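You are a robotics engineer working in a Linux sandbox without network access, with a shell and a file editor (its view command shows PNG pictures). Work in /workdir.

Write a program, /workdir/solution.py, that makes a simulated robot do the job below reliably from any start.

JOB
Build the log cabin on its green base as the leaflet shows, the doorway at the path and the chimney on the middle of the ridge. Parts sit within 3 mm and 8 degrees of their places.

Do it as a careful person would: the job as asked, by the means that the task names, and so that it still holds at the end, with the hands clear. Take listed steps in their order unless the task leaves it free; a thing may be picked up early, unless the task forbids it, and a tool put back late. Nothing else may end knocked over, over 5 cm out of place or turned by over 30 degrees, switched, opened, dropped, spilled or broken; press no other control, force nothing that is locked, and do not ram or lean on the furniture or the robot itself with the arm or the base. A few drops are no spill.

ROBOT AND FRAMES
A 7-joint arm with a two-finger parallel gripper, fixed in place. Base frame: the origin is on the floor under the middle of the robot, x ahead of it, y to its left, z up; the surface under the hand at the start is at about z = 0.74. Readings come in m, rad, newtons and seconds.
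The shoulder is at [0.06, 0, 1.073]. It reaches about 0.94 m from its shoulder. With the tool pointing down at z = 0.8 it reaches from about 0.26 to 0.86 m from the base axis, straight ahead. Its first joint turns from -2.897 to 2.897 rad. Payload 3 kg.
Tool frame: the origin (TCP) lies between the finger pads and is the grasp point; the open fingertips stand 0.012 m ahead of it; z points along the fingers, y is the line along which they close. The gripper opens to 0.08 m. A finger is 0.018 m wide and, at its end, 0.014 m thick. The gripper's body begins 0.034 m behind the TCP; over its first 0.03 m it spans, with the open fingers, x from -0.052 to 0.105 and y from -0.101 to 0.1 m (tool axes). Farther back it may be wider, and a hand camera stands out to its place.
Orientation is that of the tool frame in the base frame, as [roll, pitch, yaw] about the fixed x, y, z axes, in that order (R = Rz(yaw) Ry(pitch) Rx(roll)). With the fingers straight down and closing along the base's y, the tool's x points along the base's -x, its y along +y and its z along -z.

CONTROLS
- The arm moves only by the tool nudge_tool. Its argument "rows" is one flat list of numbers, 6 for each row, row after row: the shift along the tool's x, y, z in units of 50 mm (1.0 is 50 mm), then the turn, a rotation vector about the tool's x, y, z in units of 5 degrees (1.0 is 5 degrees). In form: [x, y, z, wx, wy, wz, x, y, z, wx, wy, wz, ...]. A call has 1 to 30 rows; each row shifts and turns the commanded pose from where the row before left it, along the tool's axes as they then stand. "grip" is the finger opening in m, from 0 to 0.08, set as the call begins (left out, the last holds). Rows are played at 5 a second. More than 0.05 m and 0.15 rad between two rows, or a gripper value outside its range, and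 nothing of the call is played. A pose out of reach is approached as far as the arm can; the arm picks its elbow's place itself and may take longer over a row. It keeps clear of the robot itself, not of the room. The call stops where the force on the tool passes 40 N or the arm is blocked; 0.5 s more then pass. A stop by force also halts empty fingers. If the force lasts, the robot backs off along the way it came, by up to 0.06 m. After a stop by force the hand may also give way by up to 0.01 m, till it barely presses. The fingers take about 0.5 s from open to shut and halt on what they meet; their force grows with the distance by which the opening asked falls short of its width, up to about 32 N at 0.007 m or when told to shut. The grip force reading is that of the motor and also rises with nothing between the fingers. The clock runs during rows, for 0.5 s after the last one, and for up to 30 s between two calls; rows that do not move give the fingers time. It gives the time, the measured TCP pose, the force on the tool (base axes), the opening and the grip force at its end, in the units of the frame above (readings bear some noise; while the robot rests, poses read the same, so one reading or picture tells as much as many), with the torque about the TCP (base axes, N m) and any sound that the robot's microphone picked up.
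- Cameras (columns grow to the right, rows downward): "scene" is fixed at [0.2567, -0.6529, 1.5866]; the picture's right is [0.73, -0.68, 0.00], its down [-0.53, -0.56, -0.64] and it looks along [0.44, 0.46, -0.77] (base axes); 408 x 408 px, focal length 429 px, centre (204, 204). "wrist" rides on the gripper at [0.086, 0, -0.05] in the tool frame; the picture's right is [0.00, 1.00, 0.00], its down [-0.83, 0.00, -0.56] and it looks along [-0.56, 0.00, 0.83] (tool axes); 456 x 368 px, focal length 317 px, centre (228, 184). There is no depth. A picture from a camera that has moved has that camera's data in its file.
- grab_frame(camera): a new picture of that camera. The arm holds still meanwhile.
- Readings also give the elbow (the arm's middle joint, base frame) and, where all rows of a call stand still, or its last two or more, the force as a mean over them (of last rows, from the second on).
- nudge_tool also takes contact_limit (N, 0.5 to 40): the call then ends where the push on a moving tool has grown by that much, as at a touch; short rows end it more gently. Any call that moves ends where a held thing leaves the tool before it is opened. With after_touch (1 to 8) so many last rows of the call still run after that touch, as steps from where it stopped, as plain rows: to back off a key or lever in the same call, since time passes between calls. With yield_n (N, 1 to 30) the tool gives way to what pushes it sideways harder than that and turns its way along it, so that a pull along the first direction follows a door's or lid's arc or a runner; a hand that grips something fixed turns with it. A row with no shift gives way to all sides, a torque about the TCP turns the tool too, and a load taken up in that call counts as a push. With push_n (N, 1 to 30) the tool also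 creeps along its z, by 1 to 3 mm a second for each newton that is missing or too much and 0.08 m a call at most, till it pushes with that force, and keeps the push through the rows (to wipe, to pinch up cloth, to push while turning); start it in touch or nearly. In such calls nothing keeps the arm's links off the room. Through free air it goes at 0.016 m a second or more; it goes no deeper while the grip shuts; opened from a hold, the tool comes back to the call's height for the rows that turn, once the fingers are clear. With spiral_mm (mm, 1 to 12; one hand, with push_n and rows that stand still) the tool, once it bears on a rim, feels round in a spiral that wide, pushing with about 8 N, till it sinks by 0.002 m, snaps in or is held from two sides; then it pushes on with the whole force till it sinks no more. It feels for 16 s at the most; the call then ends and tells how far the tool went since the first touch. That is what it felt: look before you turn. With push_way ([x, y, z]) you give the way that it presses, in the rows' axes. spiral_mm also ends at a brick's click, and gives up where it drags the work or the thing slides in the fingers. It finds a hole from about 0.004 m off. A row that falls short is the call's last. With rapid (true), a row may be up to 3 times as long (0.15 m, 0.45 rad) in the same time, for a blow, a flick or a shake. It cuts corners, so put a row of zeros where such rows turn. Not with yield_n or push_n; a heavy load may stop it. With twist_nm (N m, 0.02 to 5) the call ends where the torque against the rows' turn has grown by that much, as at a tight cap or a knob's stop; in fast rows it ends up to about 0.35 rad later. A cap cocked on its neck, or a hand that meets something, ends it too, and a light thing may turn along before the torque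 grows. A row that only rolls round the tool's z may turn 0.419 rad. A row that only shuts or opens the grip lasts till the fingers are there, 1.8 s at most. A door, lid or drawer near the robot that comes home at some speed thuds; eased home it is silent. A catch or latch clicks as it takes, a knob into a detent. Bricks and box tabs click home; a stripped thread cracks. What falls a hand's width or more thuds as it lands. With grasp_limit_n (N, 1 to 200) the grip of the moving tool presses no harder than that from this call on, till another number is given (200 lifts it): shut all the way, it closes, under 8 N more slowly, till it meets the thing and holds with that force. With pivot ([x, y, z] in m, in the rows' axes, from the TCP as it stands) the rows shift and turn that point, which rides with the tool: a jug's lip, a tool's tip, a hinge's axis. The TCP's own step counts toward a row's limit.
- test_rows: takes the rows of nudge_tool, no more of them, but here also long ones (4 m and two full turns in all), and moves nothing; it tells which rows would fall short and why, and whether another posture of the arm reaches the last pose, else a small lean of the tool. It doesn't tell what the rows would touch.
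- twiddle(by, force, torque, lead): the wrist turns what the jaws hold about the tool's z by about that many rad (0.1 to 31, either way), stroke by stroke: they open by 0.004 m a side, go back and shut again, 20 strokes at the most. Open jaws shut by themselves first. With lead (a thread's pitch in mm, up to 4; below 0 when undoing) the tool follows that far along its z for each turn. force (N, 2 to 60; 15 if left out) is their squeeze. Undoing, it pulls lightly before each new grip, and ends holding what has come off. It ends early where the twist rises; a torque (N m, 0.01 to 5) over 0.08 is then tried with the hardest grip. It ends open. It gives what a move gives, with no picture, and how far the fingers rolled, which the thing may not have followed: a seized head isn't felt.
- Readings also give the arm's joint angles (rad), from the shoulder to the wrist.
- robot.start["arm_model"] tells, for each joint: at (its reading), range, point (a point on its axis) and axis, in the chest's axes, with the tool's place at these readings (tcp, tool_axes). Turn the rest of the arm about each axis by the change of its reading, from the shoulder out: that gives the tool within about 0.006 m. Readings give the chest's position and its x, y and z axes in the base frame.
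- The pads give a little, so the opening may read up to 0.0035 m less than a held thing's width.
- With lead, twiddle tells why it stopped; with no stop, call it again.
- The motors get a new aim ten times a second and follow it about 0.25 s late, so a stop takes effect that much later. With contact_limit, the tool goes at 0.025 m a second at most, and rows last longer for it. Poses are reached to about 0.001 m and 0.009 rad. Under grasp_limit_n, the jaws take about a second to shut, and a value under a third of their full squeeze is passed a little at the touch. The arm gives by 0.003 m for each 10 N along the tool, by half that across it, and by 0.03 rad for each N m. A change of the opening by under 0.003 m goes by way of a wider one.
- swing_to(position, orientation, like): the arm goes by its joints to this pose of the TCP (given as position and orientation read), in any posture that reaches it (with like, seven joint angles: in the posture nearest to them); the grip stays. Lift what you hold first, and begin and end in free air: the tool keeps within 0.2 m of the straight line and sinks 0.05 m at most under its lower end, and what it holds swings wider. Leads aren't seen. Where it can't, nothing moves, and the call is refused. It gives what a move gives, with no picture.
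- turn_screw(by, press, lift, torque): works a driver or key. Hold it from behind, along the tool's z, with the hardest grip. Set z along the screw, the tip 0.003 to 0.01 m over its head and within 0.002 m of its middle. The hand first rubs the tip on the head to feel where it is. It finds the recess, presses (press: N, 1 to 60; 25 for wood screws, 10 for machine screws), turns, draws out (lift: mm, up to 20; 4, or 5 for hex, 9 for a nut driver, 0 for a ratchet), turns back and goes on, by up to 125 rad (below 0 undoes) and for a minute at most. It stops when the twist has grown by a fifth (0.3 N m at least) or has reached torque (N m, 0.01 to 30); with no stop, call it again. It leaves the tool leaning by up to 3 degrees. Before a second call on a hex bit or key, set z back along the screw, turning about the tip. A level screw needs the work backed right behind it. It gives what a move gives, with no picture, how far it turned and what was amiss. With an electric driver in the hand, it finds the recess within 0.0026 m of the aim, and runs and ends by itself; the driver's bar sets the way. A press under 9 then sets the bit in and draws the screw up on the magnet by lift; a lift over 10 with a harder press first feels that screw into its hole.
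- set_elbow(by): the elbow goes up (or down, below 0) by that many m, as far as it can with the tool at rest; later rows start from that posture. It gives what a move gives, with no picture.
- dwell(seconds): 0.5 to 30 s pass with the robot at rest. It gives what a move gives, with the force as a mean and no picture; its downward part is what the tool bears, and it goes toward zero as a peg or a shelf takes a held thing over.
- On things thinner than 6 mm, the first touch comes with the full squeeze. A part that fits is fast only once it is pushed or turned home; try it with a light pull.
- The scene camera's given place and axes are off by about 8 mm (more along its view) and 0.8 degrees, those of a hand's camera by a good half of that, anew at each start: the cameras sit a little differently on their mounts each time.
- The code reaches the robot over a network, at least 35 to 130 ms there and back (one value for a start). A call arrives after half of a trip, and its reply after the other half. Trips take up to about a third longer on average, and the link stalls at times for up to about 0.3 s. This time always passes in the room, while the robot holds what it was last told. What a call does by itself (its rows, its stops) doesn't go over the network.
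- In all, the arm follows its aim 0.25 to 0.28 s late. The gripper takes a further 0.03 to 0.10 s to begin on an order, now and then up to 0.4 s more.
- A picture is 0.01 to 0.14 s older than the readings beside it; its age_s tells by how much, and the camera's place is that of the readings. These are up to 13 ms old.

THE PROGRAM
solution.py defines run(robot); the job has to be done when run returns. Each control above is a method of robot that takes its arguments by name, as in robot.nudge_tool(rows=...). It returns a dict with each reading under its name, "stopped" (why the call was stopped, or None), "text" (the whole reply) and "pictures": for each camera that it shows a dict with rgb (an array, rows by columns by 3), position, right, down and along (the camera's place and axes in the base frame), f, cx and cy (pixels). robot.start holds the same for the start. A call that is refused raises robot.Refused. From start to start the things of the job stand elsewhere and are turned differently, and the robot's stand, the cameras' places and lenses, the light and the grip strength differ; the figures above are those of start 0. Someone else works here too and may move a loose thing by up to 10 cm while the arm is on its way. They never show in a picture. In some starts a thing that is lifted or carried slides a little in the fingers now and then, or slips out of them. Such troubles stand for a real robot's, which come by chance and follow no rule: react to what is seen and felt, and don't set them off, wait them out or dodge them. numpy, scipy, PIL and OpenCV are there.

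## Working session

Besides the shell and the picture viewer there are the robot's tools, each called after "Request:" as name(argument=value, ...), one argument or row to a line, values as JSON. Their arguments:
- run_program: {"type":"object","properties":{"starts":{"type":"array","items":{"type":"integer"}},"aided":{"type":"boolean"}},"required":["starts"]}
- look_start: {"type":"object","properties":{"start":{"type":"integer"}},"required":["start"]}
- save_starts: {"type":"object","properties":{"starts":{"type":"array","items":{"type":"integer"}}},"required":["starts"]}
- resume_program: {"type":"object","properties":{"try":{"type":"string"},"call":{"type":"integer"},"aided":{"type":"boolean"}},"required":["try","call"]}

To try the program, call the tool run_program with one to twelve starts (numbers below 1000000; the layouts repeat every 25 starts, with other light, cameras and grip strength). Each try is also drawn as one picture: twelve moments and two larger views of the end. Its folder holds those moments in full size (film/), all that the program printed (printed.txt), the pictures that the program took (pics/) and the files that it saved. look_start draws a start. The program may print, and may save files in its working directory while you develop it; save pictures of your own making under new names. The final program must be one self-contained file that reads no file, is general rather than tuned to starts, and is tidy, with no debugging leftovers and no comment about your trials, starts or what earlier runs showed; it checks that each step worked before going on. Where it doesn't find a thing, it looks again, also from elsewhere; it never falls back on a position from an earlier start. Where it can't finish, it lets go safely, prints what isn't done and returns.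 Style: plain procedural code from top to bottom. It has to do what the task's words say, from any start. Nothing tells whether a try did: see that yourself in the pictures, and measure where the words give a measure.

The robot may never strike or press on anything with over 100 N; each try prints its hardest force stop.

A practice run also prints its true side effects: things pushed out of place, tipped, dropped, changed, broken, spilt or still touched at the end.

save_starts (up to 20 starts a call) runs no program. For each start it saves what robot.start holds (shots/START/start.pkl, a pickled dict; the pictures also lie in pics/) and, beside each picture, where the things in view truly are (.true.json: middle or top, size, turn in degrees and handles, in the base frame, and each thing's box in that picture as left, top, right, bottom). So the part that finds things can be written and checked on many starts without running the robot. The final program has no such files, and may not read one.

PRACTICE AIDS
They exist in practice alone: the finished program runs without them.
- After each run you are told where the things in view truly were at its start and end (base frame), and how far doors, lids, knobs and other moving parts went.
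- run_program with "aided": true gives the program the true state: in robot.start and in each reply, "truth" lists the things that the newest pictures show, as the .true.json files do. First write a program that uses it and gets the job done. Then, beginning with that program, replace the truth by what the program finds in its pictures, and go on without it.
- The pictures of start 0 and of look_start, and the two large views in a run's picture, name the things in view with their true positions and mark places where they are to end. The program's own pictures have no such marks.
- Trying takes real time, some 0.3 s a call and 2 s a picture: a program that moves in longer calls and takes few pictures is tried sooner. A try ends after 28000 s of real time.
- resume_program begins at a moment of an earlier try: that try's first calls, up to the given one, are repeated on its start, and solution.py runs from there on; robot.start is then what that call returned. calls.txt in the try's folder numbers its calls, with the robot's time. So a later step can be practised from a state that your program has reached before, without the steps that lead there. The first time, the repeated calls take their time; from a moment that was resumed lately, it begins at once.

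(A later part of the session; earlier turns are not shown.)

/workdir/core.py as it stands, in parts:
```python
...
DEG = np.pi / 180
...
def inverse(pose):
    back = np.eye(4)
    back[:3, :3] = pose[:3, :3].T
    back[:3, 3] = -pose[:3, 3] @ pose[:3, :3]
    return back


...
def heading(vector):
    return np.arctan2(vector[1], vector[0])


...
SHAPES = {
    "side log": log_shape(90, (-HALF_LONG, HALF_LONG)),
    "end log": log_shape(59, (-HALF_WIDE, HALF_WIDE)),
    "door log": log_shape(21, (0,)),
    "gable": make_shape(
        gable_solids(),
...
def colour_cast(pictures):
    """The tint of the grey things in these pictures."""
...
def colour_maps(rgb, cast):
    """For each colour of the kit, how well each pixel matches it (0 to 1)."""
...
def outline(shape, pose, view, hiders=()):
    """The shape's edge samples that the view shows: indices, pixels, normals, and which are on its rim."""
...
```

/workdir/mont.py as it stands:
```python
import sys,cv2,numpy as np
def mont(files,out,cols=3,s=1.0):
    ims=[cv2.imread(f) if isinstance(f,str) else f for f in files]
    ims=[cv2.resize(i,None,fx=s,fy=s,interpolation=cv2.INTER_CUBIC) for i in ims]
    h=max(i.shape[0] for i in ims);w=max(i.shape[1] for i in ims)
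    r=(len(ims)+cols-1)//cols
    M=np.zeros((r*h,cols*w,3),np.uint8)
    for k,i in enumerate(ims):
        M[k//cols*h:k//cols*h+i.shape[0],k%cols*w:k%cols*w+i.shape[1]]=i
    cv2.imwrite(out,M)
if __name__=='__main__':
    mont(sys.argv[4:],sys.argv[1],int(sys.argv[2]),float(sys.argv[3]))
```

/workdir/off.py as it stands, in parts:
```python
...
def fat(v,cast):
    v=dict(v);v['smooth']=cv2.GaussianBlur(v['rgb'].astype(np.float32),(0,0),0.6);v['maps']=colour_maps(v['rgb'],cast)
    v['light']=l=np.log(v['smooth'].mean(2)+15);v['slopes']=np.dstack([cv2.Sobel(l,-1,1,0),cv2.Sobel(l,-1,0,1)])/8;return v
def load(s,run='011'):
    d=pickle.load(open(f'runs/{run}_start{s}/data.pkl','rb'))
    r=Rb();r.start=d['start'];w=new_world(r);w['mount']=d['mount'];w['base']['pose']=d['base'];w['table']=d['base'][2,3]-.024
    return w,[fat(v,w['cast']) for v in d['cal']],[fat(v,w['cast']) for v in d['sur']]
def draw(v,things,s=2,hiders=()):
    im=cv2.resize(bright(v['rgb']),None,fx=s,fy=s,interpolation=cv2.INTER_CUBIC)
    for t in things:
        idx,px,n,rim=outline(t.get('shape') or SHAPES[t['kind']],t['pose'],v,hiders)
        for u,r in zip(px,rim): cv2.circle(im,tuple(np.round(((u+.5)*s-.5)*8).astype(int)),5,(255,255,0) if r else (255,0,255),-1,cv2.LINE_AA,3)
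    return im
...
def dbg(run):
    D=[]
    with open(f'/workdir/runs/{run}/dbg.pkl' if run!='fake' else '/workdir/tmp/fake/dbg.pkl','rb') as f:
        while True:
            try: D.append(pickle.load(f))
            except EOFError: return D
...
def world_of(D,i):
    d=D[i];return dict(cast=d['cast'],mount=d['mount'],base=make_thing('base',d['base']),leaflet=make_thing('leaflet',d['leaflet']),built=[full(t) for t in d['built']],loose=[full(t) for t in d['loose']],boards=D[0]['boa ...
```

Request:
run_program(
  starts=[100,101,103,106,107,108,109,110,111,112,113,116],
)

```text
start 100: the program ran to its end; ended at 769 s after 471 calls; force stops 0; side effects: none; picture: runs/039_start100/film.png
truly, at the start (base frame, m): cabin base middle [0.694, -0.036, 0.757], turned -92.0 degrees; side wall log middle [0.533, 0.307, 0.758], turned -108.0 degrees; side wall log middle [0.603, 0.265, 0.759], turned -91.0 degrees; side wall log middle [0.648, 0.264, 0.759], turned -91.0 degrees; side wall log middle [0.693, 0.264, 0.759], turned -91.0 degrees; side wall log middle [0.738, 0.263, 0.759], turned -91.0 degrees; side wall log middle [0.858, 0.252, 0.755], turned 35.0 degrees; door log middle [0.566, 0.156, 0.759], turned 115.0 degrees; end wall log middle [0.5, -0.203, 0.75], turned 102.0 degrees; door log middle [0.619, 0.124, 0.759], turned 0.0 degrees; end wall log middle [0.602, -0.229, 0.759], turned -90.0 degrees; door log middle [0.699, 0.119, 0.759], turned -91.0 degrees; end wall log middle [0.647, -0.229, 0.759], turned -90.0 degrees; door log middle [0.753, 0.129, 0.759], turned 56.0 degrees; end wall log middle [0.692, -0.229, 0.759], turned -90.0 degrees; cabin gable middle [0.737, -0.229, 0.77], turned -90.0 degrees
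truly, at the end (base frame, m): cabin base middle [0.694, -0.036, 0.757], turned -92.0 degrees; side wall log middle [0.71, 0.004, 0.803], turned 178.0 degrees; side wall log middle [0.707, -0.076, 0.822], turned 178.0 degrees; side wall log middle [0.71, 0.004, 0.783], turned 178.0 degrees; side wall log middle [0.708, -0.076, 0.783], turned 178.0 degrees; side wall log middle [0.708, -0.076, 0.803], turned 178.0 degrees; side wall log middle [0.71, 0.003, 0.822], turned -2.0 degrees; door log middle [0.637, -0.075, 0.793], turned 88.0 degrees; end wall log middle [0.638, -0.034, 0.812], turned 88.0 degrees; door log middle [0.637, -0.074, 0.774], turned -92.0 degrees; end wall log middle [0.78, -0.038, 0.774], turned -92.0 degrees; door log middle [0.639, 0.006, 0.793], turned -92.0 degrees; end wall log middle [0.78, -0.039, 0.793], turned -92.0 degrees; door log middle [0.639, 0.006, 0.774], turned 88.0 degrees; end wall log middle [0.78, -0.039, 0.812], turned -92.0 degrees; cabin gable middle [0.78, -0.039, 0.843], turned -92.0 degrees
The cabin is built.

start 101: the program ran to its end; ended at 874 s after 524 calls; force stops 0; side effects: none; picture: runs/039_start101/film.png
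truly, at the start (base frame, m): cabin base middle [0.67, 0.015, 0.757], turned -90.0 degrees; side wall log middle [0.395, 0.274, 0.75], turned 83.0 degrees; side wall log middle [0.593, 0.328, 0.759], turned -89.0 degrees; side wall log middle [0.638, 0.328, 0.759], turned -89.0 degrees; side wall log middle [0.683, 0.329, 0.759], turned -89.0 degrees; side wall log middle [0.728, 0.329, 0.759], turned -89.0 degrees; side wall log middle [0.773, 0.33, 0.759], turned -89.0 degrees; door log middle [0.47, 0.124, 0.75], turned 148.0 degrees; end wall log middle [0.46, -0.095, 0.75], turned 69.0 degrees; door log middle [0.622, 0.161, 0.759], turned -31.0 degrees; end wall log middle [0.603, -0.179, 0.759], turned -90.0 degrees; door log middle [0.677, 0.159, 0.759], turned -70.0 degrees; end wall log middle [0.648, -0.179, 0.759], turned -90.0 degrees; door log middle [0.733, 0.159, 0.759], turned -165.0 degrees; end wall log middle [0.693, -0.179, 0.759], turned -90.0 degrees; cabin gable middle [0.412, -0.241, 0.762], turned 97.0 degrees
truly, at the end (base frame, m): cabin base middle [0.67, 0.015, 0.757], turned -90.0 degrees; side wall log middle [0.685, -0.025, 0.803], turned 0.0 degrees; side wall log middle [0.685, 0.055, 0.783], turned -180.0 degrees; side wall log middle [0.685, -0.026, 0.822], turned 180.0 degrees; side wall log middle [0.685, -0.025, 0.783], turned -180.0 degrees; side wall log middle [0.685, 0.054, 0.822], turned 180.0 degrees; side wall log middle [0.685, 0.055, 0.803], turned -180.0 degrees; door log middle [0.615, 0.055, 0.793], turned 90.0 degrees; end wall log middle [0.756, 0.015, 0.812], turned 90.0 degrees; door log middle [0.614, -0.025, 0.774], turned -90.0 degrees; end wall log middle [0.756, 0.016, 0.793], turned -90.0 degrees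; door log middle [0.614, 0.055, 0.774], turned -90.0 degrees; end wall log middle [0.614, 0.015, 0.812], turned -90.0 degrees; door log middle [0.614, -0.025, 0.793], turned 90.0 degrees; end wall log middle [0.756, 0.015, 0.774], turned -90.0 degrees; cabin gable middle [0.756, 0.015, 0.843], turned 90.0 degrees
The cabin is built.

start 103: the program ran to its end; ended at 758 s after 464 calls; force stops 0; side effects: none; picture: runs/039_start103/film.png
truly, at the start (base frame, m): cabin base middle [0.688, -0.037, 0.757], turned -84.0 degrees; side wall log middle [0.488, 0.258, 0.756], turned 174.0 degrees; side wall log middle [0.601, 0.275, 0.759], turned -92.0 degrees; side wall log middle [0.645, 0.274, 0.759], turned -92.0 degrees; side wall log middle [0.69, 0.273, 0.759], turned -92.0 degrees; side wall log middle [0.735, 0.271, 0.759], turned -92.0 degrees; side wall log middle [0.78, 0.27, 0.759], turned -92.0 degrees; door log middle [0.48, 0.146, 0.75], turned 78.0 degrees; end wall log middle [0.557, -0.229, 0.759], turned -90.0 degrees; door log middle [0.603, 0.119, 0.759], turned -141.0 degrees; end wall log middle [0.602, -0.25, 0.759], turned 96.0 degrees; door log middle [0.695, 0.128, 0.759], turned -92.0 degrees; end wall log middle [0.647, -0.229, 0.759], turned -90.0 degrees; door log middle [0.757, 0.127, 0.759], turned -92.0 degrees; end wall log middle [0.692, -0.229, 0.759], turned -90.0 degrees; cabin gable middle [0.466, -0.186, 0.762], turned -68.0 degrees
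truly, at the end (base frame, m): cabin base middle [0.687, -0.037, 0.757], turned -84.0 degrees; side wall log middle [0.699, 0.004, 0.803], turned -174.0 degrees; side wall log middle [0.707, -0.076, 0.803], turned -174.0 degrees; side wall log middle [0.706, -0.076, 0.783], turned -174.0 degrees; side wall log middle [0.699, 0.004, 0.783], turned -174.0 degrees; side wall log middle [0.699, 0.004, 0.822], turned -174.0 degrees; door log middle [0.628, -0.003, 0.793], turned 96.0 degrees; end wall log middle [0.632, -0.043, 0.812], turned -84.0 degrees; door log middle [0.628, -0.003, 0.774], turned 96.0 degrees; end wall log middle [0.773, -0.029, 0.793], turned 96.0 degrees; door log middle [0.636, -0.083, 0.793], turned -84.0 degrees; end wall log middle [0.773, -0.029, 0.812], turned -84.0 degrees; door log middle [0.636, -0.082, 0.774], turned -84.0 degrees; end wall log middle [0.774, -0.029, 0.774], turned -84.0 degrees; cabin gable middle [0.773, -0.029, 0.843], turned 96.0 degrees; roof panel middle [0.706, -0.069, 0.853], turned -174.0 degrees
The cabin is built.

start 106: the program ran to its end; ended at 918 s after 544 calls; force stops 0; side effects: none; picture: runs/039_start106/film.png
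truly, at the start (base frame, m): cabin base middle [0.678, -0.039, 0.757], turned -90.0 degrees; side wall log middle [0.436, 0.245, 0.75], turned -102.0 degrees; side wall log middle [0.574, 0.284, 0.759], turned -92.0 degrees; side wall log middle [0.624, 0.294, 0.759], turned 92.0 degrees; side wall log middle [0.665, 0.284, 0.759], turned -79.0 degrees; side wall log middle [0.715, 0.313, 0.759], turned -95.0 degrees; side wall log middle [0.769, 0.267, 0.759], turned -88.0 degrees; door log middle [0.492, 0.144, 0.75], turned -89.0 degrees; end wall log middle [0.518, -0.234, 0.757], turned -11.0 degrees; door log middle [0.63, 0.119, 0.759], turned -88.0 degrees; end wall log middle [0.603, -0.229, 0.759], turned -90.0 degrees; door log middle [0.708, 0.132, 0.759], turned -162.0 degrees; end wall log middle [0.648, -0.229, 0.759], turned -90.0 degrees; door log middle [0.768, 0.146, 0.759], turned 19.0 degrees; end wall log middle [0.693, -0.229, 0.759], turned -90.0 degrees; cabin gable middle [0.738, -0.229, 0.77], turned -90.0 degrees
truly, at the end (base frame, m): cabin base middle [0.678, -0.039, 0.757], turned -90.0 degrees; side wall log middle [0.693, 0.001, 0.822], turned 0.0 degrees; side wall log middle [0.693, 0.001, 0.783], turned 180.0 degrees; side wall log middle [0.693, 0.001, 0.803], turned 180.0 degrees; door log middle [0.622, 0.001, 0.774], turned -90.0 degrees; end wall log middle [0.764, -0.039, 0.774], turned 90.0 degrees; end wall log middle [0.764, -0.039, 0.793], turned -90.0 degrees; door log middle [0.622, 0.001, 0.793], turned -90.0 degrees; end wall log middle [0.622, -0.039, 0.812], turned -90.0 degrees; end wall log middle [0.764, -0.039, 0.812], turned -90.0 degrees; cabin gable middle [0.764, -0.038, 0.843], turned -90.0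 degrees; roof panel middle [0.694, -0.005, 0.853], turned 0.0 degrees; cabin gable middle [0.622, -0.038, 0.843], turned -90.0 degrees; roof panel middle [0.693, -0.072, 0.853], turned 0.0 degrees; chimney middle [0.693, -0.038, 0.884], turned 90.0 degrees; wall log board middle [0.658, 0.225, 0.744], turned -88.0 degrees
The cabin is built.

start 107: the program ran to its end; ended at 936 s after 523 calls; force stops 0; side effects: none; picture: runs/039_start107/film.png
truly, at the start (base frame, m): cabin base middle [0.608, -0.09, 0.757], turned -86.0 degrees; side wall log middle [0.478, 0.237, 0.758], turned 118.0 degrees; side wall log middle [0.552, 0.218, 0.759], turned -91.0 degrees; side wall log middle [0.597, 0.217, 0.759], turned -91.0 degrees; side wall log middle [0.639, 0.248, 0.759], turned -97.0 degrees; side wall log middle [0.687, 0.216, 0.759], turned -91.0 degrees; side wall log middle [0.796, 0.257, 0.755], turned 45.0 degrees; door log middle [0.493, 0.102, 0.759], turned 31.0 degrees; end wall log middle [0.507, -0.279, 0.759], turned -90.0 degrees; door log middle [0.573, 0.058, 0.759], turned 144.0 degrees; end wall log middle [0.552, -0.279, 0.759], turned -90.0 degrees; door log middle [0.632, 0.086, 0.759], turned -101.0 degrees; end wall log middle [0.597, -0.279, 0.759], turned -90.0 degrees; door log middle [0.694, 0.058, 0.759], turned -91.0 degrees; end wall log middle [0.642, -0.279, 0.759], turned -90.0 degrees; cabin gable middle [0.416, -0.269, 0.762], turned 90.0 degrees
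truly, at the end (base frame, m): cabin base middle [0.608, -0.09, 0.757], turned -86.0 degrees; side wall log middle [0.626, -0.128, 0.803], turned 4.0 degrees; side wall log middle [0.621, -0.048, 0.783], turned -176.0 degrees; side wall log middle [0.62, -0.049, 0.822], turned -176.0 degrees; side wall log middle [0.626, -0.129, 0.822], turned -176.0 degrees; side wall log middle [0.621, -0.049, 0.803], turned 4.0 degrees; door log middle [0.55, -0.053, 0.793], turned -86.0 degrees; end wall log middle [0.694, -0.084, 0.793], turned -86.0 degrees; end wall log middle [0.552, -0.093, 0.812], turned -86.0 degrees; door log middle [0.555, -0.133, 0.774], turned -86.0 degrees; end wall log middle [0.694, -0.084, 0.812], turned -86.0 degrees; door log middle [0.55, -0.053, 0.774], turned -86.0 degrees; end wall log middle [0.694, -0.084, 0.774], turned -86.0 degrees; cabin gable middle [0.694, -0.084, 0.843], turned 94.0 degrees; roof panel middle [0.622, -0.055, 0.853], turned -176.0 degrees; cabin gable middle [0.552, -0.093, 0.843], turned -86.0 degrees
The cabin is built.

start 108: the program ran to its end; ended at 780 s after 460 calls; force stops 0; side effects: none; picture: runs/039_start108/film.png
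truly, at the start (base frame, m): cabin base middle [0.624, -0.094, 0.757], turned -87.0 degrees; side wall log middle [0.453, 0.237, 0.754], turned -114.0 degrees; side wall log middle [0.553, 0.213, 0.759], turned -90.0 degrees; side wall log middle [0.598, 0.213, 0.759], turned -90.0 degrees; side wall log middle [0.648, 0.273, 0.759], turned -88.0 degrees; side wall log middle [0.688, 0.213, 0.759], turned -90.0 degrees; side wall log middle [0.733, 0.213, 0.759], turned -90.0 degrees; door log middle [0.475, 0.114, 0.75], turned -92.0 degrees; end wall log middle [0.475, -0.298, 0.757], turned -143.0 degrees; door log middle [0.58, 0.086, 0.759], turned 92.0 degrees; end wall log middle [0.553, -0.279, 0.759], turned -90.0 degrees; door log middle [0.627, 0.055, 0.759], turned -3.0 degrees; end wall log middle [0.598, -0.279, 0.759], turned -90.0 degrees; door log middle [0.757, 0.085, 0.755], turned 18.0 degrees; end wall log middle [0.643, -0.279, 0.759], turned -90.0 degrees; cabin gable middle [0.688, -0.279, 0.77], turned -90.0 degrees
truly, at the end (base frame, m): cabin base middle [0.624, -0.094, 0.757], turned -87.0 degrees; side wall log middle [0.642, -0.133, 0.803], turned -178.0 degrees; side wall log middle [0.638, -0.053, 0.803], turned -178.0 degrees; side wall log middle [0.641, -0.133, 0.783], turned -177.0 degrees; side wall log middle [0.642, -0.133, 0.822], turned -177.0 degrees; side wall log middle [0.638, -0.053, 0.822], turned -177.0 degrees; side wall log middle [0.638, -0.053, 0.783], turned -177.0 degrees; door log middle [0.57, -0.136, 0.793], turned -88.0 degrees; end wall log middle [0.711, -0.09, 0.774], turned -87.0 degrees; door log middle [0.57, -0.137, 0.774], turned 93.0 degrees; end wall log middle [0.711, -0.09, 0.793],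 turned -87.0 degrees; door log middle [0.567, -0.056, 0.774], turned -87.0 degrees; end wall log middle [0.569, -0.097, 0.812], turned -87.0 degrees; door log middle [0.567, -0.056, 0.793], turned 92.0 degrees; end wall log middle [0.711, -0.091, 0.812], turned -87.0 degrees; cabin gable middle [0.711, -0.09, 0.843], turned -87.0 degrees
The cabin is built.

start 109: the program ran to its end; ended at 922 s after 506 calls; force stops 0; side effects: none; picture: runs/039_start109/film.png
truly, at the start (base frame, m): cabin base middle [0.665, -0.099, 0.757], turned -88.0 degrees; side wall log middle [0.548, 0.2, 0.759], turned -85.0 degrees; side wall log middle [0.593, 0.204, 0.759], turned -85.0 degrees; side wall log middle [0.638, 0.208, 0.759], turned -85.0 degrees; side wall log middle [0.682, 0.212, 0.759], turned -85.0 degrees; side wall log middle [0.727, 0.216, 0.759], turned -85.0 degrees; side wall log middle [0.772, 0.22, 0.759], turned -85.0 degrees; door log middle [0.462, 0.08, 0.75], turned -90.0 degrees; end wall log middle [0.475, -0.257, 0.75], turned -76.0 degrees; door log middle [0.614, 0.045, 0.759], turned 147.0 degrees; end wall log middle [0.607, -0.293, 0.759], turned -91.0 degrees; door log middle [0.704, 0.069, 0.759], turned -85.0 degrees; end wall log middle [0.652, -0.293, 0.759], turned -91.0 degrees; door log middle [0.766, 0.075, 0.759], turned -85.0 degrees; end wall log middle [0.697, -0.294, 0.759], turned -91.0 degrees; cabin gable middle [0.562, -0.475, 0.77], turned -94.0 degrees
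truly, at the end (base frame, m): cabin base middle [0.665, -0.099, 0.757], turned -88.0 degrees; side wall log middle [0.681, -0.138, 0.803], turned -178.0 degrees; side wall log middle [0.679, -0.058, 0.822], turned -178.0 degrees; side wall log middle [0.681, -0.138, 0.822], turned -179.0 degrees; side wall log middle [0.681, -0.138, 0.783], turned -178.0 degrees; side wall log middle [0.679, -0.058, 0.783], turned -178.0 degrees; side wall log middle [0.678, -0.058, 0.803], turned -178.0 degrees; door log middle [0.608, -0.061, 0.793], turned -88.0 degrees; end wall log middle [0.751, -0.096, 0.812], turned 92.0 degrees; door log middle [0.608, -0.06, 0.774], turned 92.0 degrees; end wall log middle [0.751, -0.096, 0.793], turned -88.0 degrees; door log middle [0.61, -0.14, 0.774], turned -88.0 degrees; end wall log middle [0.609, -0.1, 0.812], turned -88.0 degrees; door log middle [0.61, -0.14, 0.793], turned -88.0 degrees; end wall log middle [0.751, -0.096, 0.774], turned -88.0 degrees; cabin gable middle [0.751, -0.096, 0.843], turned -88.0 degrees
The cabin is built.

start 110: the program ran to its end; ended at 912 s after 546 calls; force stops 0; side effects: none; picture: runs/039_start110/film.png
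truly, at the start (base frame, m): cabin base middle [0.493, 0.519, 0.757], turned -40.0 degrees; side wall log middle [0.101, 0.573, 0.75], turned 18.0 degrees; side wall log middle [0.24, 0.683, 0.759], turned -45.0 degrees; side wall log middle [0.272, 0.715, 0.759], turned -45.0 degrees; side wall log middle [0.304, 0.746, 0.759], turned -45.0 degrees; side wall log middle [0.336, 0.778, 0.759], turned -45.0 degrees; side wall log middle [0.367, 0.81, 0.759], turned -45.0 degrees; door log middle [0.255, 0.5, 0.75], turned -19.0 degrees; end wall log middle [0.437, 0.26, 0.75], turned 112.0 degrees; door log middle [0.305, 0.573, 0.759], turned 89.0 degrees; end wall log middle [0.576, 0.357, 0.759], turned 143.0 degrees; door log middle [0.402, 0.641, 0.759], turned 31.0 degrees; end wall log middle [0.62, 0.367, 0.759], turned -45.0 degrees; door log middle [0.479, 0.707, 0.759], turned 172.0 degrees; end wall log middle [0.652, 0.398, 0.759], turned -45.0 degrees; cabin gable middle [0.683, 0.43, 0.77], turned -45.0 degrees
truly, at the end (base frame, m): cabin base middle [0.493, 0.519, 0.757], turned -40.0 degrees; side wall log middle [0.472, 0.557, 0.783], turned -130.0 degrees; side wall log middle [0.533, 0.505, 0.783], turned -130.0 degrees; side wall log middle [0.534, 0.505, 0.803], turned -130.0 degrees; side wall log middle [0.472, 0.557, 0.803], turned -130.0 degrees; side wall log middle [0.534, 0.506, 0.822], turned -130.0 degrees; side wall log middle [0.472, 0.557, 0.822], turned -130.0 degrees; door log middle [0.488, 0.451, 0.774], turned -40.0 degrees; end wall log middle [0.548, 0.585, 0.774], turned 140.0 degrees; door log middle [0.488, 0.451, 0.793], turned -40.0 degrees; end wall log middle [0.457, 0.476, 0.812], turned 140.0 degrees;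 door log middle [0.426, 0.503, 0.793], turned -40.0 degrees; end wall log middle [0.548, 0.585, 0.812], turned -40.0 degrees; door log middle [0.427, 0.502, 0.774], turned 140.0 degrees; end wall log middle [0.549, 0.586, 0.793], turned -40.0 degrees; cabin gable middle [0.549, 0.586, 0.843], turned -40.0 degrees
The cabin is built.

start 111: the program ran to its end; ended at 133 s after 60 calls; force stops 0; side effects: none; picture: runs/039_start111/film.png
truly, at the start (base frame, m): cabin base middle [0.679, 0.018, 0.757], turned -86.0 degrees; side wall log middle [0.464, 0.289, 0.754], turned -155.0 degrees; side wall log middle [0.591, 0.315, 0.759], turned -86.0 degrees; side wall log middle [0.636, 0.319, 0.759], turned -86.0 degrees; side wall log middle [0.681, 0.322, 0.759], turned -86.0 degrees; side wall log middle [0.74, 0.337, 0.759], turned -72.0 degrees; side wall log middle [0.82, 0.322, 0.747], turned -88.0 degrees; door log middle [0.532, 0.217, 0.755], turned 159.0 degrees; end wall log middle [0.488, -0.21, 0.754], turned 161.0 degrees; door log middle [0.614, 0.181, 0.759], turned -47.0 degrees; end wall log middle [0.597, -0.195, 0.759], turned -87.0 degrees; door log middle [0.712, 0.163, 0.759], turned 18.0 degrees; end wall log middle [0.642, -0.193, 0.759], turned -87.0 degrees; door log middle [0.795, 0.192, 0.759], turned 61.0 degrees; end wall log middle [0.687, -0.191, 0.759], turned -87.0 degrees; cabin gable middle [0.38, -0.262, 0.762], turned 117.0 degrees
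truly, at the end (base frame, m): cabin base middle [0.679, 0.018, 0.757], turned -86.0 degrees; side wall log middle [0.464, 0.289, 0.754], turned -155.0 degrees; side wall log middle [0.591, 0.315, 0.759], turned -86.0 degrees; side wall log middle [0.636, 0.319, 0.759], turned -86.0 degrees; side wall log middle [0.681, 0.322, 0.759], turned -86.0 degrees; side wall log middle [0.74, 0.337, 0.759], turned -72.0 degrees; side wall log middle [0.82, 0.322, 0.747], turned -88.0 degrees; door log middle [0.532, 0.217, 0.755], turned 159.0 degrees; end wall log middle [0.488, -0.21, 0.754], turned 161.0 degrees; door log middle [0.614, 0.181, 0.759], turned -47.0 degrees; end wall log middle [0.597, -0.195, 0.759], turned -87.0 degrees; door log middle [0.712, 0.163, 0.759], turned 18.0 degrees; end wall log middle [0.642, -0.193, 0.759], turned -87.0 degrees; door log middle [0.795, 0.192, 0.759], turned 61.0 degrees; end wall log middle [0.687, -0.191, 0.759], turned -87.0 degrees; cabin gable middle [0.38, -0.262, 0.762], turned 117.0 degrees
The base was not found.
Not done. Still to be placed: door log, door log, end log, side log, side log, door log, door log, end log, side log, side log, end log, end log, side log, side log, gable, gable, roof panel, roof panel, chimney

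start 112: the program ran to its end; ended at 985 s after 560 calls; force stops 0; side effects: none; picture: runs/039_start112/film.png
truly, at the start (base frame, m): cabin base middle [0.615, 0.417, 0.757], turned -49.0 degrees; side wall log middle [0.257, 0.524, 0.756], turned -169.0 degrees; side wall log middle [0.349, 0.577, 0.759], turned -44.0 degrees; side wall log middle [0.38, 0.61, 0.759], turned -44.0 degrees; side wall log middle [0.411, 0.643, 0.759], turned -44.0 degrees; side wall log middle [0.442, 0.675, 0.759], turned -44.0 degrees; side wall log middle [0.461, 0.722, 0.759], turned -45.0 degrees; door log middle [0.355, 0.305, 0.75], turned 79.0 degrees; end wall log middle [0.597, 0.147, 0.75], turned -44.0 degrees; door log middle [0.479, 0.504, 0.759], turned -44.0 degrees; end wall log middle [0.694, 0.229, 0.759], turned -45.0 degrees; door log middle [0.546, 0.54, 0.759], turned 5.0 degrees; end wall log middle [0.726, 0.261, 0.759], turned -45.0 degrees; door log middle [0.564, 0.594, 0.759], turned -44.0 degrees; end wall log middle [0.758, 0.292, 0.759], turned -45.0 degrees; cabin gable middle [0.789, 0.324, 0.77], turned -45.0 degrees
truly, at the end (base frame, m): cabin base middle [0.615, 0.417, 0.757], turned -49.0 degrees; side wall log middle [0.653, 0.396, 0.803], turned 41.0 degrees; side wall log middle [0.601, 0.456, 0.803], turned -139.0 degrees; side wall log middle [0.653, 0.397, 0.783], turned -139.0 degrees; side wall log middle [0.6, 0.457, 0.783], turned -139.0 degrees; side wall log middle [0.654, 0.396, 0.822], turned -139.0 degrees; side wall log middle [0.601, 0.456, 0.822], turned -139.0 degrees; door log middle [0.599, 0.35, 0.793], turned -49.0 degrees; end wall log middle [0.574, 0.38, 0.812], turned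 -49.0 degrees; door log middle [0.599, 0.349, 0.774], turned -49.0 degrees; end wall log middle [0.68, 0.473, 0.774], turned -49.0 degrees; door log middle [0.546, 0.411, 0.774], turned -49.0 degrees; end wall log middle [0.68, 0.473, 0.793], turned -49.0 degrees; door log middle [0.547, 0.41, 0.793], turned -49.0 degrees; end wall log middle [0.681, 0.473, 0.812], turned -49.0 degrees; cabin gable middle [0.681, 0.473, 0.843], turned -49.0 degrees
The cabin is built.

start 113: the program ran to its end; ended at 1121 s after 630 calls; force stops 0; side effects: none; picture: runs/039_start113/film.png
truly, at the start (base frame, m): cabin base middle [0.479, 0.57, 0.757], turned -41.0 degrees; side wall log middle [0.127, 0.543, 0.75], turned -53.0 degrees; side wall log middle [0.205, 0.718, 0.759], turned -45.0 degrees; side wall log middle [0.237, 0.75, 0.759], turned -45.0 degrees; side wall log middle [0.245, 0.806, 0.759], turned -54.0 degrees; side wall log middle [0.3, 0.814, 0.759], turned -45.0 degrees; side wall log middle [0.344, 0.829, 0.759], turned 138.0 degrees; door log middle [0.159, 0.598, 0.75], turned 161.0 degrees; end wall log middle [0.522, 0.344, 0.759], turned -45.0 degrees; door log middle [0.321, 0.634, 0.759], turned 70.0 degrees; end wall log middle [0.554, 0.375, 0.759], turned -45.0 degrees; door log middle [0.376, 0.686, 0.759], turned -45.0 degrees; end wall log middle [0.586, 0.407, 0.759], turned -45.0 degrees; door log middle [0.429, 0.706, 0.759], turned 159.0 degrees; end wall log middle [0.618, 0.439, 0.759], turned -45.0 degrees; cabin gable middle [0.65, 0.47, 0.77], turned -45.0 degrees
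truly, at the end (base frame, m): cabin base middle [0.479, 0.57, 0.757], turned -41.0 degrees; side wall log middle [0.127, 0.543, 0.75], turned -53.0 degrees; side wall log middle [0.205, 0.718, 0.759], turned -45.0 degrees; side wall log middle [0.237, 0.75, 0.759], turned -45.0 degrees; side wall log middle [0.245, 0.806, 0.759], turned -54.0 degrees; side wall log middle [0.3, 0.814, 0.759], turned -45.0 degrees; side wall log middle [0.344, 0.829, 0.759], turned 138.0 degrees; door log middle [0.412, 0.554, 0.774], turned 139.0 degrees; end wall log middle [0.45, 0.263, 0.75], turned -60.0 degrees; door log middle [0.473, 0.501, 0.774], turned -41.0 degrees; end wall log middle [-0.061, 0.599, 0.75], turned 6.0 degrees; door log middle [0.376, 0.686, 0.759], turned -45.0 degrees; end wall log middle [0.281, 0.375, 0.75], turned -37.0 degrees; door log middle [0.429, 0.706, 0.759], turned 159.0 degrees; end wall log middle [0.563, 0.377, 0.759], turned -56.0 degrees; cabin gable middle [0.65, 0.47, 0.77], turned -45.0 degrees
Not done. Still to be placed: end log, side log, side log, door log, door log, end log, side log, side log, end log, end log, side log, side log, gable, gable, roof panel, roof panel, chimney

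start 116: the program ran to its end; ended at 1077 s after 459 calls; force stops 0; side effects: none; picture: runs/039_start116/film.png
truly, at the start (base frame, m): cabin base middle [0.692, 0.019, 0.757], turned -94.0 degrees; side wall log middle [0.496, 0.349, 0.756], turned 29.0 degrees; side wall log middle [0.603, 0.313, 0.759], turned -90.0 degrees; side wall log middle [0.648, 0.313, 0.759], turned -90.0 degrees; side wall log middle [0.693, 0.313, 0.759], turned -90.0 degrees; side wall log middle [0.738, 0.313, 0.759], turned -90.0 degrees; side wall log middle [0.837, 0.404, 0.747], turned -63.0 degrees; door log middle [0.588, 0.183, 0.759], turned -25.0 degrees; end wall log middle [0.491, -0.147, 0.75], turned -101.0 degrees; door log middle [0.639, 0.169, 0.759], turned -90.0 degrees; end wall log middle [0.589, -0.192, 0.759], turned 67.0 degrees; door log middle [0.747, 0.183, 0.759], turned -22.0 degrees; end wall log middle [0.647, -0.179, 0.759], turned -90.0 degrees; door log middle [0.803, 0.159, 0.759], turned 68.0 degrees; end wall log middle [0.692, -0.179, 0.759], turned -90.0 degrees; cabin gable middle [0.739, -0.166, 0.77], turned -86.0 degrees
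truly, at the end (base frame, m): cabin base middle [0.692, 0.019, 0.757], turned -94.0 degrees; side wall log middle [0.71, 0.058, 0.783], turned -4.0 degrees; side wall log middle [0.71, 0.058, 0.803], turned 176.0 degrees; side wall log middle [0.704, -0.022, 0.803], turned 176.0 degrees; side wall log middle [0.704, -0.022, 0.783], turned 176.0 degrees; side wall log middle [0.705, -0.022, 0.822], turned 176.0 degrees; side wall log middle [0.868, 0.281, 0.747], turned -62.0 degrees; door log middle [0.633, -0.017, 0.793], turned -94.0 degrees; end wall log middle [0.778, 0.014, 0.793], turned -94.0 degrees; door log middle [0.639, 0.063, 0.774], turned -94.0 degrees; end wall log middle [0.778, 0.013, 0.774], turned 86.0 degrees; door log middle [0.633, -0.017, 0.774], turned -94.0 degrees; end wall log middle [0.636, 0.023, 0.812], turned -93.0 degrees; door log middle [0.639, 0.063, 0.793], turned 86.0 degrees; end wall log middle [0.778, 0.014, 0.812], turned -93.0 degrees; cabin gable middle [0.739, -0.166, 0.77], turned -86.0 degrees
Not done. Still to be placed: side log, gable, gable, roof panel, roof panel, chimney
```

```bash
cd /workdir; cp -r src tmp/src_039; grep -H -E "FORCE|REFUSED|CRASH|WRONG" runs/039*/log.txt | cut -c1-200; echo; ./lg.sh 039_start111 | cut -c1-200; echo; ./lg.sh 039_start113 all| cut -c1-200 | head -12; echo; ./lg.sh 039_start116 | cut -c1-200 | tail -14; grep -E "^13 side" runs/039_start116/log.txt | cut -c1-220; ls runs/039_start111/pics | head -40 | tr '\n' ' '
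```

```text
cal [0.1 0. 0.02 0.01 0. 0. 0.8 0.88 0.81 0.9 0.83 0.78]
cal [0. 0. 0.1 0.01 0. 0. 0.83 0.84 0.79 0.89 0.83 0.79]
cal [0.13 0. 0. 0.01 0. 0. 0.79 0.85 0.84 0.89 0.84 0.79]
cal [0.16 0. 0. 0.01 0. 0. 0.78 0.89 0.82 0.84 0.82 0.78]
END 132.9

cal [0. 0. 0. 0. 0. 0. 0.84 0.86 0.81 0.79 0.85 0.77] 0 survey
found 19 mount [-3.3 4.4 -12. -0.2 -0.3 0.6] [489.4 580.5 765.1]
0d t56 (321,632): c1=81 c2=66 h3=55 S4.2 R4.5 R4.5 R0.8 k4=81
1d t122 (160,598): c5=61 c6=68 h7=51 S0.1 k8=80
2e t151 (522,343)*: c9=87 c10=88 aside h11=91 h12=93 S0.3 ?13 ?14 seen end log [449.7 262.7 751.8] 0.89
2e t195 (586,406)*: c15=84 c16=83 aside h17=90 h18=90 S0.2 ?19 ?20 seen end log [280. 375.3 751.5] 0.89
2e t235 (554,374)*: c21=88 c22=92 aside h23=92 h24=83 S0.3 ?25 ?26 seen end log [-61.5 598.6 751.3] 0.87
2e t277 (618,438)*: c27=82 c28=78 aside h29=82 h30=86 S-0.2 ?31 ?32 seen end log [564.2 375.8 759.2] 0.77
2e t322 (449,262)*: c33=92 c34=93 aside h35=92 h36=92 S0.0 ?37 ?38 seen end log [450.8 262.7 752.5] 0.88
2e t363 (280,375)*: c39=94 c40=90 aside h41=91 h42=92 S-0.1 ?43 ?44 seen end log [280.6 374.1 751.9] 0.88
2e t406 (-61,598)*: c45=86 c46=85 aside h47=81 h48=82 S-0.1 ?49 ?50 seen end log [-60. 598.9 751.1] 0.86
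2e t445 (564,375)*: c51=89 c52=90 aside h53=83 h54=81 S-0.1 ?55 ?56 seen end log [563.8 377.1 759.1] 0.8

cal [0. 0. 0. 0.02 0. 0. 0.83 0.88 0.81 0.79 0.85 0.77] 0 survey
found 19 mount [-3.6 0.6 10.4 -0.1 0.2 0.5] [706.6 17.9 764.7]
0d t58 (746,182): c1=87 c2=81 h3=69 S4.0 R0.5 k4=78
11e t436 (693,-179): c45=90 c46=91 h47=65 S-0.1 k48=64 k49=64
13s t519 (837,403) up-0.0,1.0*: c54=75 stroke [11.2 35.5 -13.] [0.6, -0.7, -0.1] stopped in row 10: the force on the tool changed by as much ?55 ?56 seen side log [841.2 369.9 748.] 0.82
13s t585 (841,369) up0.0,1.0*: c57=75 stroke [-1.1 4.1 -0.2] [0.3, 1.5, 2.6] ?58 ?59 seen side log [861.3 302.5 747.9] 0.78
13s t642 (861,302) up0.0,1.0*: c60=71 stroke [-0.5 -0.1 -6.9] [0.7, -1.1, 1.3] ?61 ?62 seen side log [844.2 323.1 748.4] 0.82
13s t682 (844,323) up0.0,1.0*: c63=61 stroke [-1.4 -0.1 -7.2] [-1.4, 1.5, 4.1] ?64 ?65 seen side log [865.8 290. 747.4] 0.67
13s t738 (865,290) up0.0,1.0*: c66=76 stroke [-0.59 -0.49 -0.44] [1.0, -1.6, 4.7] ?67 ?68 seen side log [851.3 343. 747.7] 0.89
13s t767 (851,343) up0.0,1.0*: c69=64 stroke [-2.3 -1.1 -0.6] [0.0, 1.7, 4.2] ?70 ?71 seen side log [867.5 280.6 747.8] 0.82 seen roof panel [693.7 -309.6 761.3] 0.78 seen roof panel [665. -466.9 756.
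13s t876 (837,280) up-0.5,0.9*: c74=23(2/3) blocked [-0.1 0.2 -52.8 0.3 0.1 0.] [1.0, 0.4, 0.0] ?75 ?76 seen side log [867.5 280.7 747.7] 0.8 seen roof panel [693.6 -309.5 761.4] 0.79 seen roof panel 
13s t959 (838,279) up-0.5,0.9*: c79=16(3/1) ?80 ?81 seen side log [867.6 280.7 747.8] 0.78 seen roof panel [693.7 -309.5 761.3] 0.78 seen roof panel [664.7 -466.8 756.7] 0.81 seen gable [738.7 -166.7 
END 1077.0 door 0.37 [0.1 -0.5 0.2] 0.6 | end 0.54 [0.2 -0.7 -0.5] 0.2 | side 0.47 [0.3 0.4 -1.] 0.6 | side 0.59 [0.5 0.2 -0.5] 0.3 | end 0.57 [-0.2 -0.3 -0.4] 0.5 | end 0.58 [0.3 -0.5 -0.6] 0.4 | sid
13 side log t 519.2 from [837.6 403.9 746.9] [-0. 1. 0.] stroke [-31.1 -115.9 0.] [0.65 0.28 -0.71]
13 side log t 585.8 from [841.2 369.9 748.] [0. 1. 0.01] stroke [31.1 -115.9 0.] [0.56 0.11 -0.82]
13 side log t 642.7 from [861.3 302.5 747.9] [0. 1. 0.] stroke [-42.4 42.4 -0.] [0.54 0.19 -0.82]
13 side log t 682.9 from [844.2 323.1 748.4] [0. 1. -0.01] stroke [31.1 -115.9 -0.] [0.52 0.25 -0.82]
13 side log t 738.7 from [865.8 290. 747.4] [0. 1. 0.] stroke [-15.5 58. 0.] [0.53 0.21 -0.82]
13 side log t 767.5 from [851.3 343. 747.7] [0. 1. -0.] stroke [25.9 -96.6 0.] [0.57 0.1 -0.82]
13 side log t 876.8 from [837.9 280.1 783.8] [-0.46 0.89 0.02] grasp [-54.9 -13.6 1.1] [0.34 0.93 -0.14] 25 [0. -1. 0.] False
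13 side log t 959.6 from [838.2 279.9 783.6] [-0.45 0.89 -0.05] stroke [-135.2 36.2 0.] [0.33 0.09 -0.94]
000_scene.json 000_scene.png 000_wrist.json 000_wrist.png 002_wrist.json 002_wrist.png 005_wrist.json 005_wrist.png 007_wrist.json 007_wrist.png 010_wrist.json 010_wrist.png 012_wrist.json 012_wrist.png 016_wrist.json 016_wrist.png 019_wrist.json 019_wrist.png 021_wrist.json 021_wrist.png 024_wrist.json 024_wrist.png 026_wrist.json 026_wrist.png 029_wrist.json 029_wrist.png 031_wrist.json 031_wrist.png 035_wrist.json 035_wrist.png 038_wrist.json 038_wrist.png 041_wrist.json 041_wrist.png 043_wrist.json 043_wrist.png 046_wrist.json 046_wrist.png 048_wrist.json 048_wrist.png 
```

```bash
cd /workdir && cat > tmp/t16.py <<'E'
import sys;sys.path.insert(0,'/workdir')
from off import *
from PIL import Image
ims=[]
cast=colour_cast([np.array(Image.open('runs/039_start111/pics/000_wrist.png').convert('RGB'))]);print(cast)
for n in ('002','021','031'):
    rgb=np.array(Image.open(f'runs/039_start111/pics/{n}_wrist.png').convert('RGB'))
    m=colour_maps(rgb,cast)
    ims+=[rgb[:,:,::-1],(np.dstack([m['bare']*0,m['lawn'],m['bare']])*255).astype(np.uint8)]
cv2.imwrite('tmp/a.png',np.hstack([np.vstack(ims[i:i+2]) for i in (0,2,4)]))
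for r in ('039_start113','033_start63','030_start38','039_start110'):
  try:
    D=dbg(r);w=world_of(D,9)
    print(r,(inverse(w['base']['pose'])@w['leaflet']['pose'])[:3,3],heading(w['leaflet']['pose'][:3,0])/DEG,w['leaflet']['pose'][:3,3],w['base']['pose'][:3,3],w['shoulder'])
  except Exception as e: print(e)
E
python3 tmp/t16.py; ls -d runs/*start13 runs/*start38 runs/*start63
```

```text
[0.04 0.13]
039_start113 [ 0.11  0.04 -0.02] 45.38082122802735 [0.53 0.69 0.74] [0.49 0.58 0.77] [ 0.06 -0.    1.07]
[Errno 2] No such file or directory: '/workdir/runs/033_start63/dbg.pkl'
[Errno 2] No such file or directory: '/workdir/runs/030_start38/dbg.pkl'
039_start110 [ 0.16  0.03 -0.02] 45.88463897705078 [0.59 0.67 0.74] [0.5  0.53 0.76] [0.06 0.   1.07]
runs/017_start13
runs/021_start38
runs/030_start63
```

View /workdir/tmp/a.png

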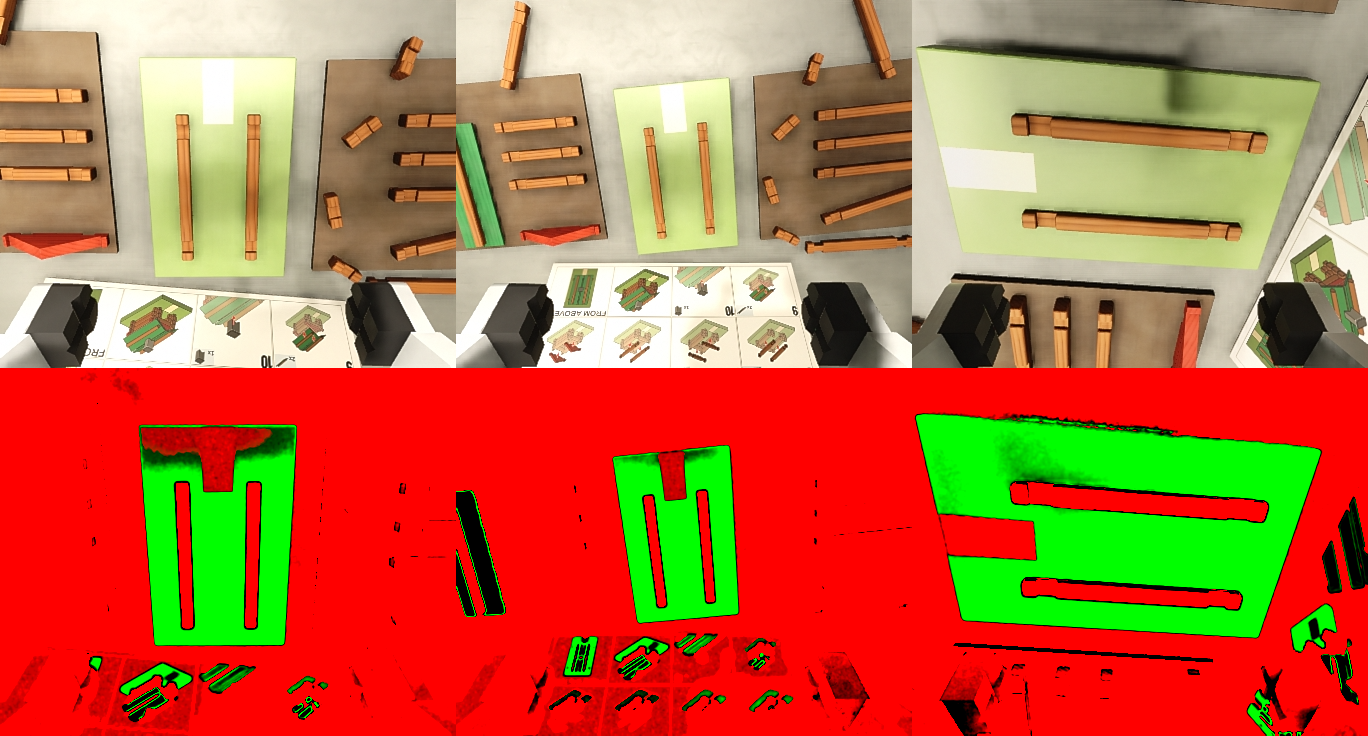

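```bash
cd /workdir && cat > tmp/t17.py <<'E'
import sys;sys.path.insert(0,'/workdir')
from off import *
from PIL import Image
rgb=np.array(Image.open(f'runs/039_start111/pics/002_wrist.png').convert('RGB'))
for y in (65,75,85,100,130,200): print(rgb[y-2:y+3,168:175].reshape(-1,3).mean(0),end=' ')
print('table',rgb[30:35,200:205].reshape(-1,3).mean(0),rgb[30:35,130:135].reshape(-1,3).mean(0),'path',rgb[80:85,215:220].reshape(-1,3).mean(0))
D=dbg('039_start113');w=world_of(D,0)
V=[fat(v,w['cast']) for v in D[0]['view']]
ims=[draw(v,[w['leaflet']],1) for v in V]
sel=[i for i,v in enumerate(V) if len(outline(SHAPES['leaflet'],w['leaflet']['pose'],v)[0])>5];print(sel)
ims=[ims[i] for i in sel][:9];ims+=[ims[0]*0]*(9-len(ims))
cv2.imwrite('tmp/a.png',np.vstack([np.hstack(ims[i:i+3]) for i in (0,3,6)]))
for f in sorted(glob.glob('runs/03[0389]*/dbg.pkl')):
    d=pickle.load(open(f,'rb'));L=d['leaflet'];print(f[5:-8],int(f[14:-8])%25,round(L[:2,3]@L[:2,0],3),round(L[:2,3]@L[:2,1],3),round(heading(L[:3,0])/DEG,1),(inverse(d['base'])@L)[:2,3].round(3),end=' | ')
E
python3 tmp/t17.py
```

```text
[254.8 254.8 223.4] [254.77 254.91 221.31] [254.74 254.69 214.51] [249.97 254.6  198.83] [226.77 236.69 169.89] [185.23 201.86 116.63] table [250.4  242.76 222.96] [254.48 253.44 234.64] path [254.64 254.68 254.68]
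[0, 1, 2, 7, 8, 9, 10, 11, 13, 14]
030_start27 2 0.802 0.015 -0.0 [ 0.16 -0.01] | 030_start30 5 0.804 -0.004 -0.7 [0.17 0.02] | 030_start36 11 0.849 0.02 -1.6 [ 0.15 -0.03] | 030_start41 16 0.852 0.013 0.1 [0.15 0.01] | 030_start44 19 0.907 -0.078 43.9 [ 0.17 -0.01] | 030_start46 21 0.849 0.038 -0.7 [0.15 0.01] | 030_start47 22 0.851 -0.032 -0.2 [ 0.14 -0.  ] | 030_start48 23 0.858 -0.145 -1.1 [ 0.18 -0.03] | 030_start49 24 0.891 -0.048 43.6 [ 0.15 -0.04] | 030_start63 13 0.903 0.061 45.3 [ 0.14 -0.01] | 033_start50 0 0.852 -0.036 0.1 [0.14 0.01] | 033_start51 1 0.83 0.044 -0.6 [0.15 0.02] | 033_start52 2 0.804 0.009 0.3 [ 0.16 -0.01] | 033_start53 3 0.855 -0.002 -0.3 [0.15 0.01] | 033_start54 4 0.803 -0.083 -0.1 [0.17 0.  ] | 033_start57 7 0.785 -0.122 1.5 [ 0.16 -0.02] | 033_start58 8 0.807 -0.078 -0.9 [ 0.17 -0.01] | 033_start60 10 0.888 0.049 45.8 [0.16 0.03] | 033_start61 11 0.851 0.027 -1.9 [ 0.16 -0.03] | 033_start66 16 0.852 0.013 0.1 [0.14 0.01] | 038_start77 2 0.802 0.012 0.2 [ 0.16 -0.01] | 038_start79 4 0.803 -0.085 0.0 [0.17 0.  ] | 038_start80 5 0.802 -0.013 -0.2 [0.16 0.02] | 038_start86 11 0.851 0.019 -1.4 [ 0.24 -0.01] | 038_start89 14 0.85 -0.063 0.8 [ 0.17 -0.02] | 038_start91 16 0.852 0.019 -0.2 [0.15 0.01] | 038_start92 17 0.899 -0.088 46.4 [ 0.17 -0.03] | 038_start93 18 0.896 -0.11 48.6 [0.17 0.04] | 038_start95 20 0.848 -0.098 0.5 [ 0.18 -0.05] | 038_start97 22 0.853 -0.032 -0.2 [ 0.15 -0.  ] | 038_start98 23 0.857 -0.149 -0.9 [ 0.18 -0.03] | 038_start99 24 0.89 -0.045 43.4 [ 0.15 -0.04] | 039_start100 0 0.851 -0.034 0.0 [0.14 0.01] | 039_start101 1 0.829 0.048 -0.8 [0.14 0.02] | 039_start103 3 0.853 -0.003 -0.2 [0.15 0.01] | 039_start106 6 0.844 -0.109 2.5 [ 0.15 -0.03] | 039_start107 7 0.786 -0.12 1.3 [ 0.17 -0.02] | 039_start108 8 0.808 -0.074 -1.0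 [ 0.17 -0.  ] | 039_start109 9 0.844 -0.086 0.4 [0.17 0.01] | 039_start110 10 0.888 0.046 45.9 [0.16 0.03] | 039_start111 11 0.844 0.064 -1.9 [0.15 0.01] | 039_start112 12 0.903 -0.123 43.9 [0.16 0.01] | 039_start113 13 0.863 0.104 45.4 [0.11 0.04] | 039_start116 16 0.853 0.022 -0.4 [0.15 0.01] | 
```

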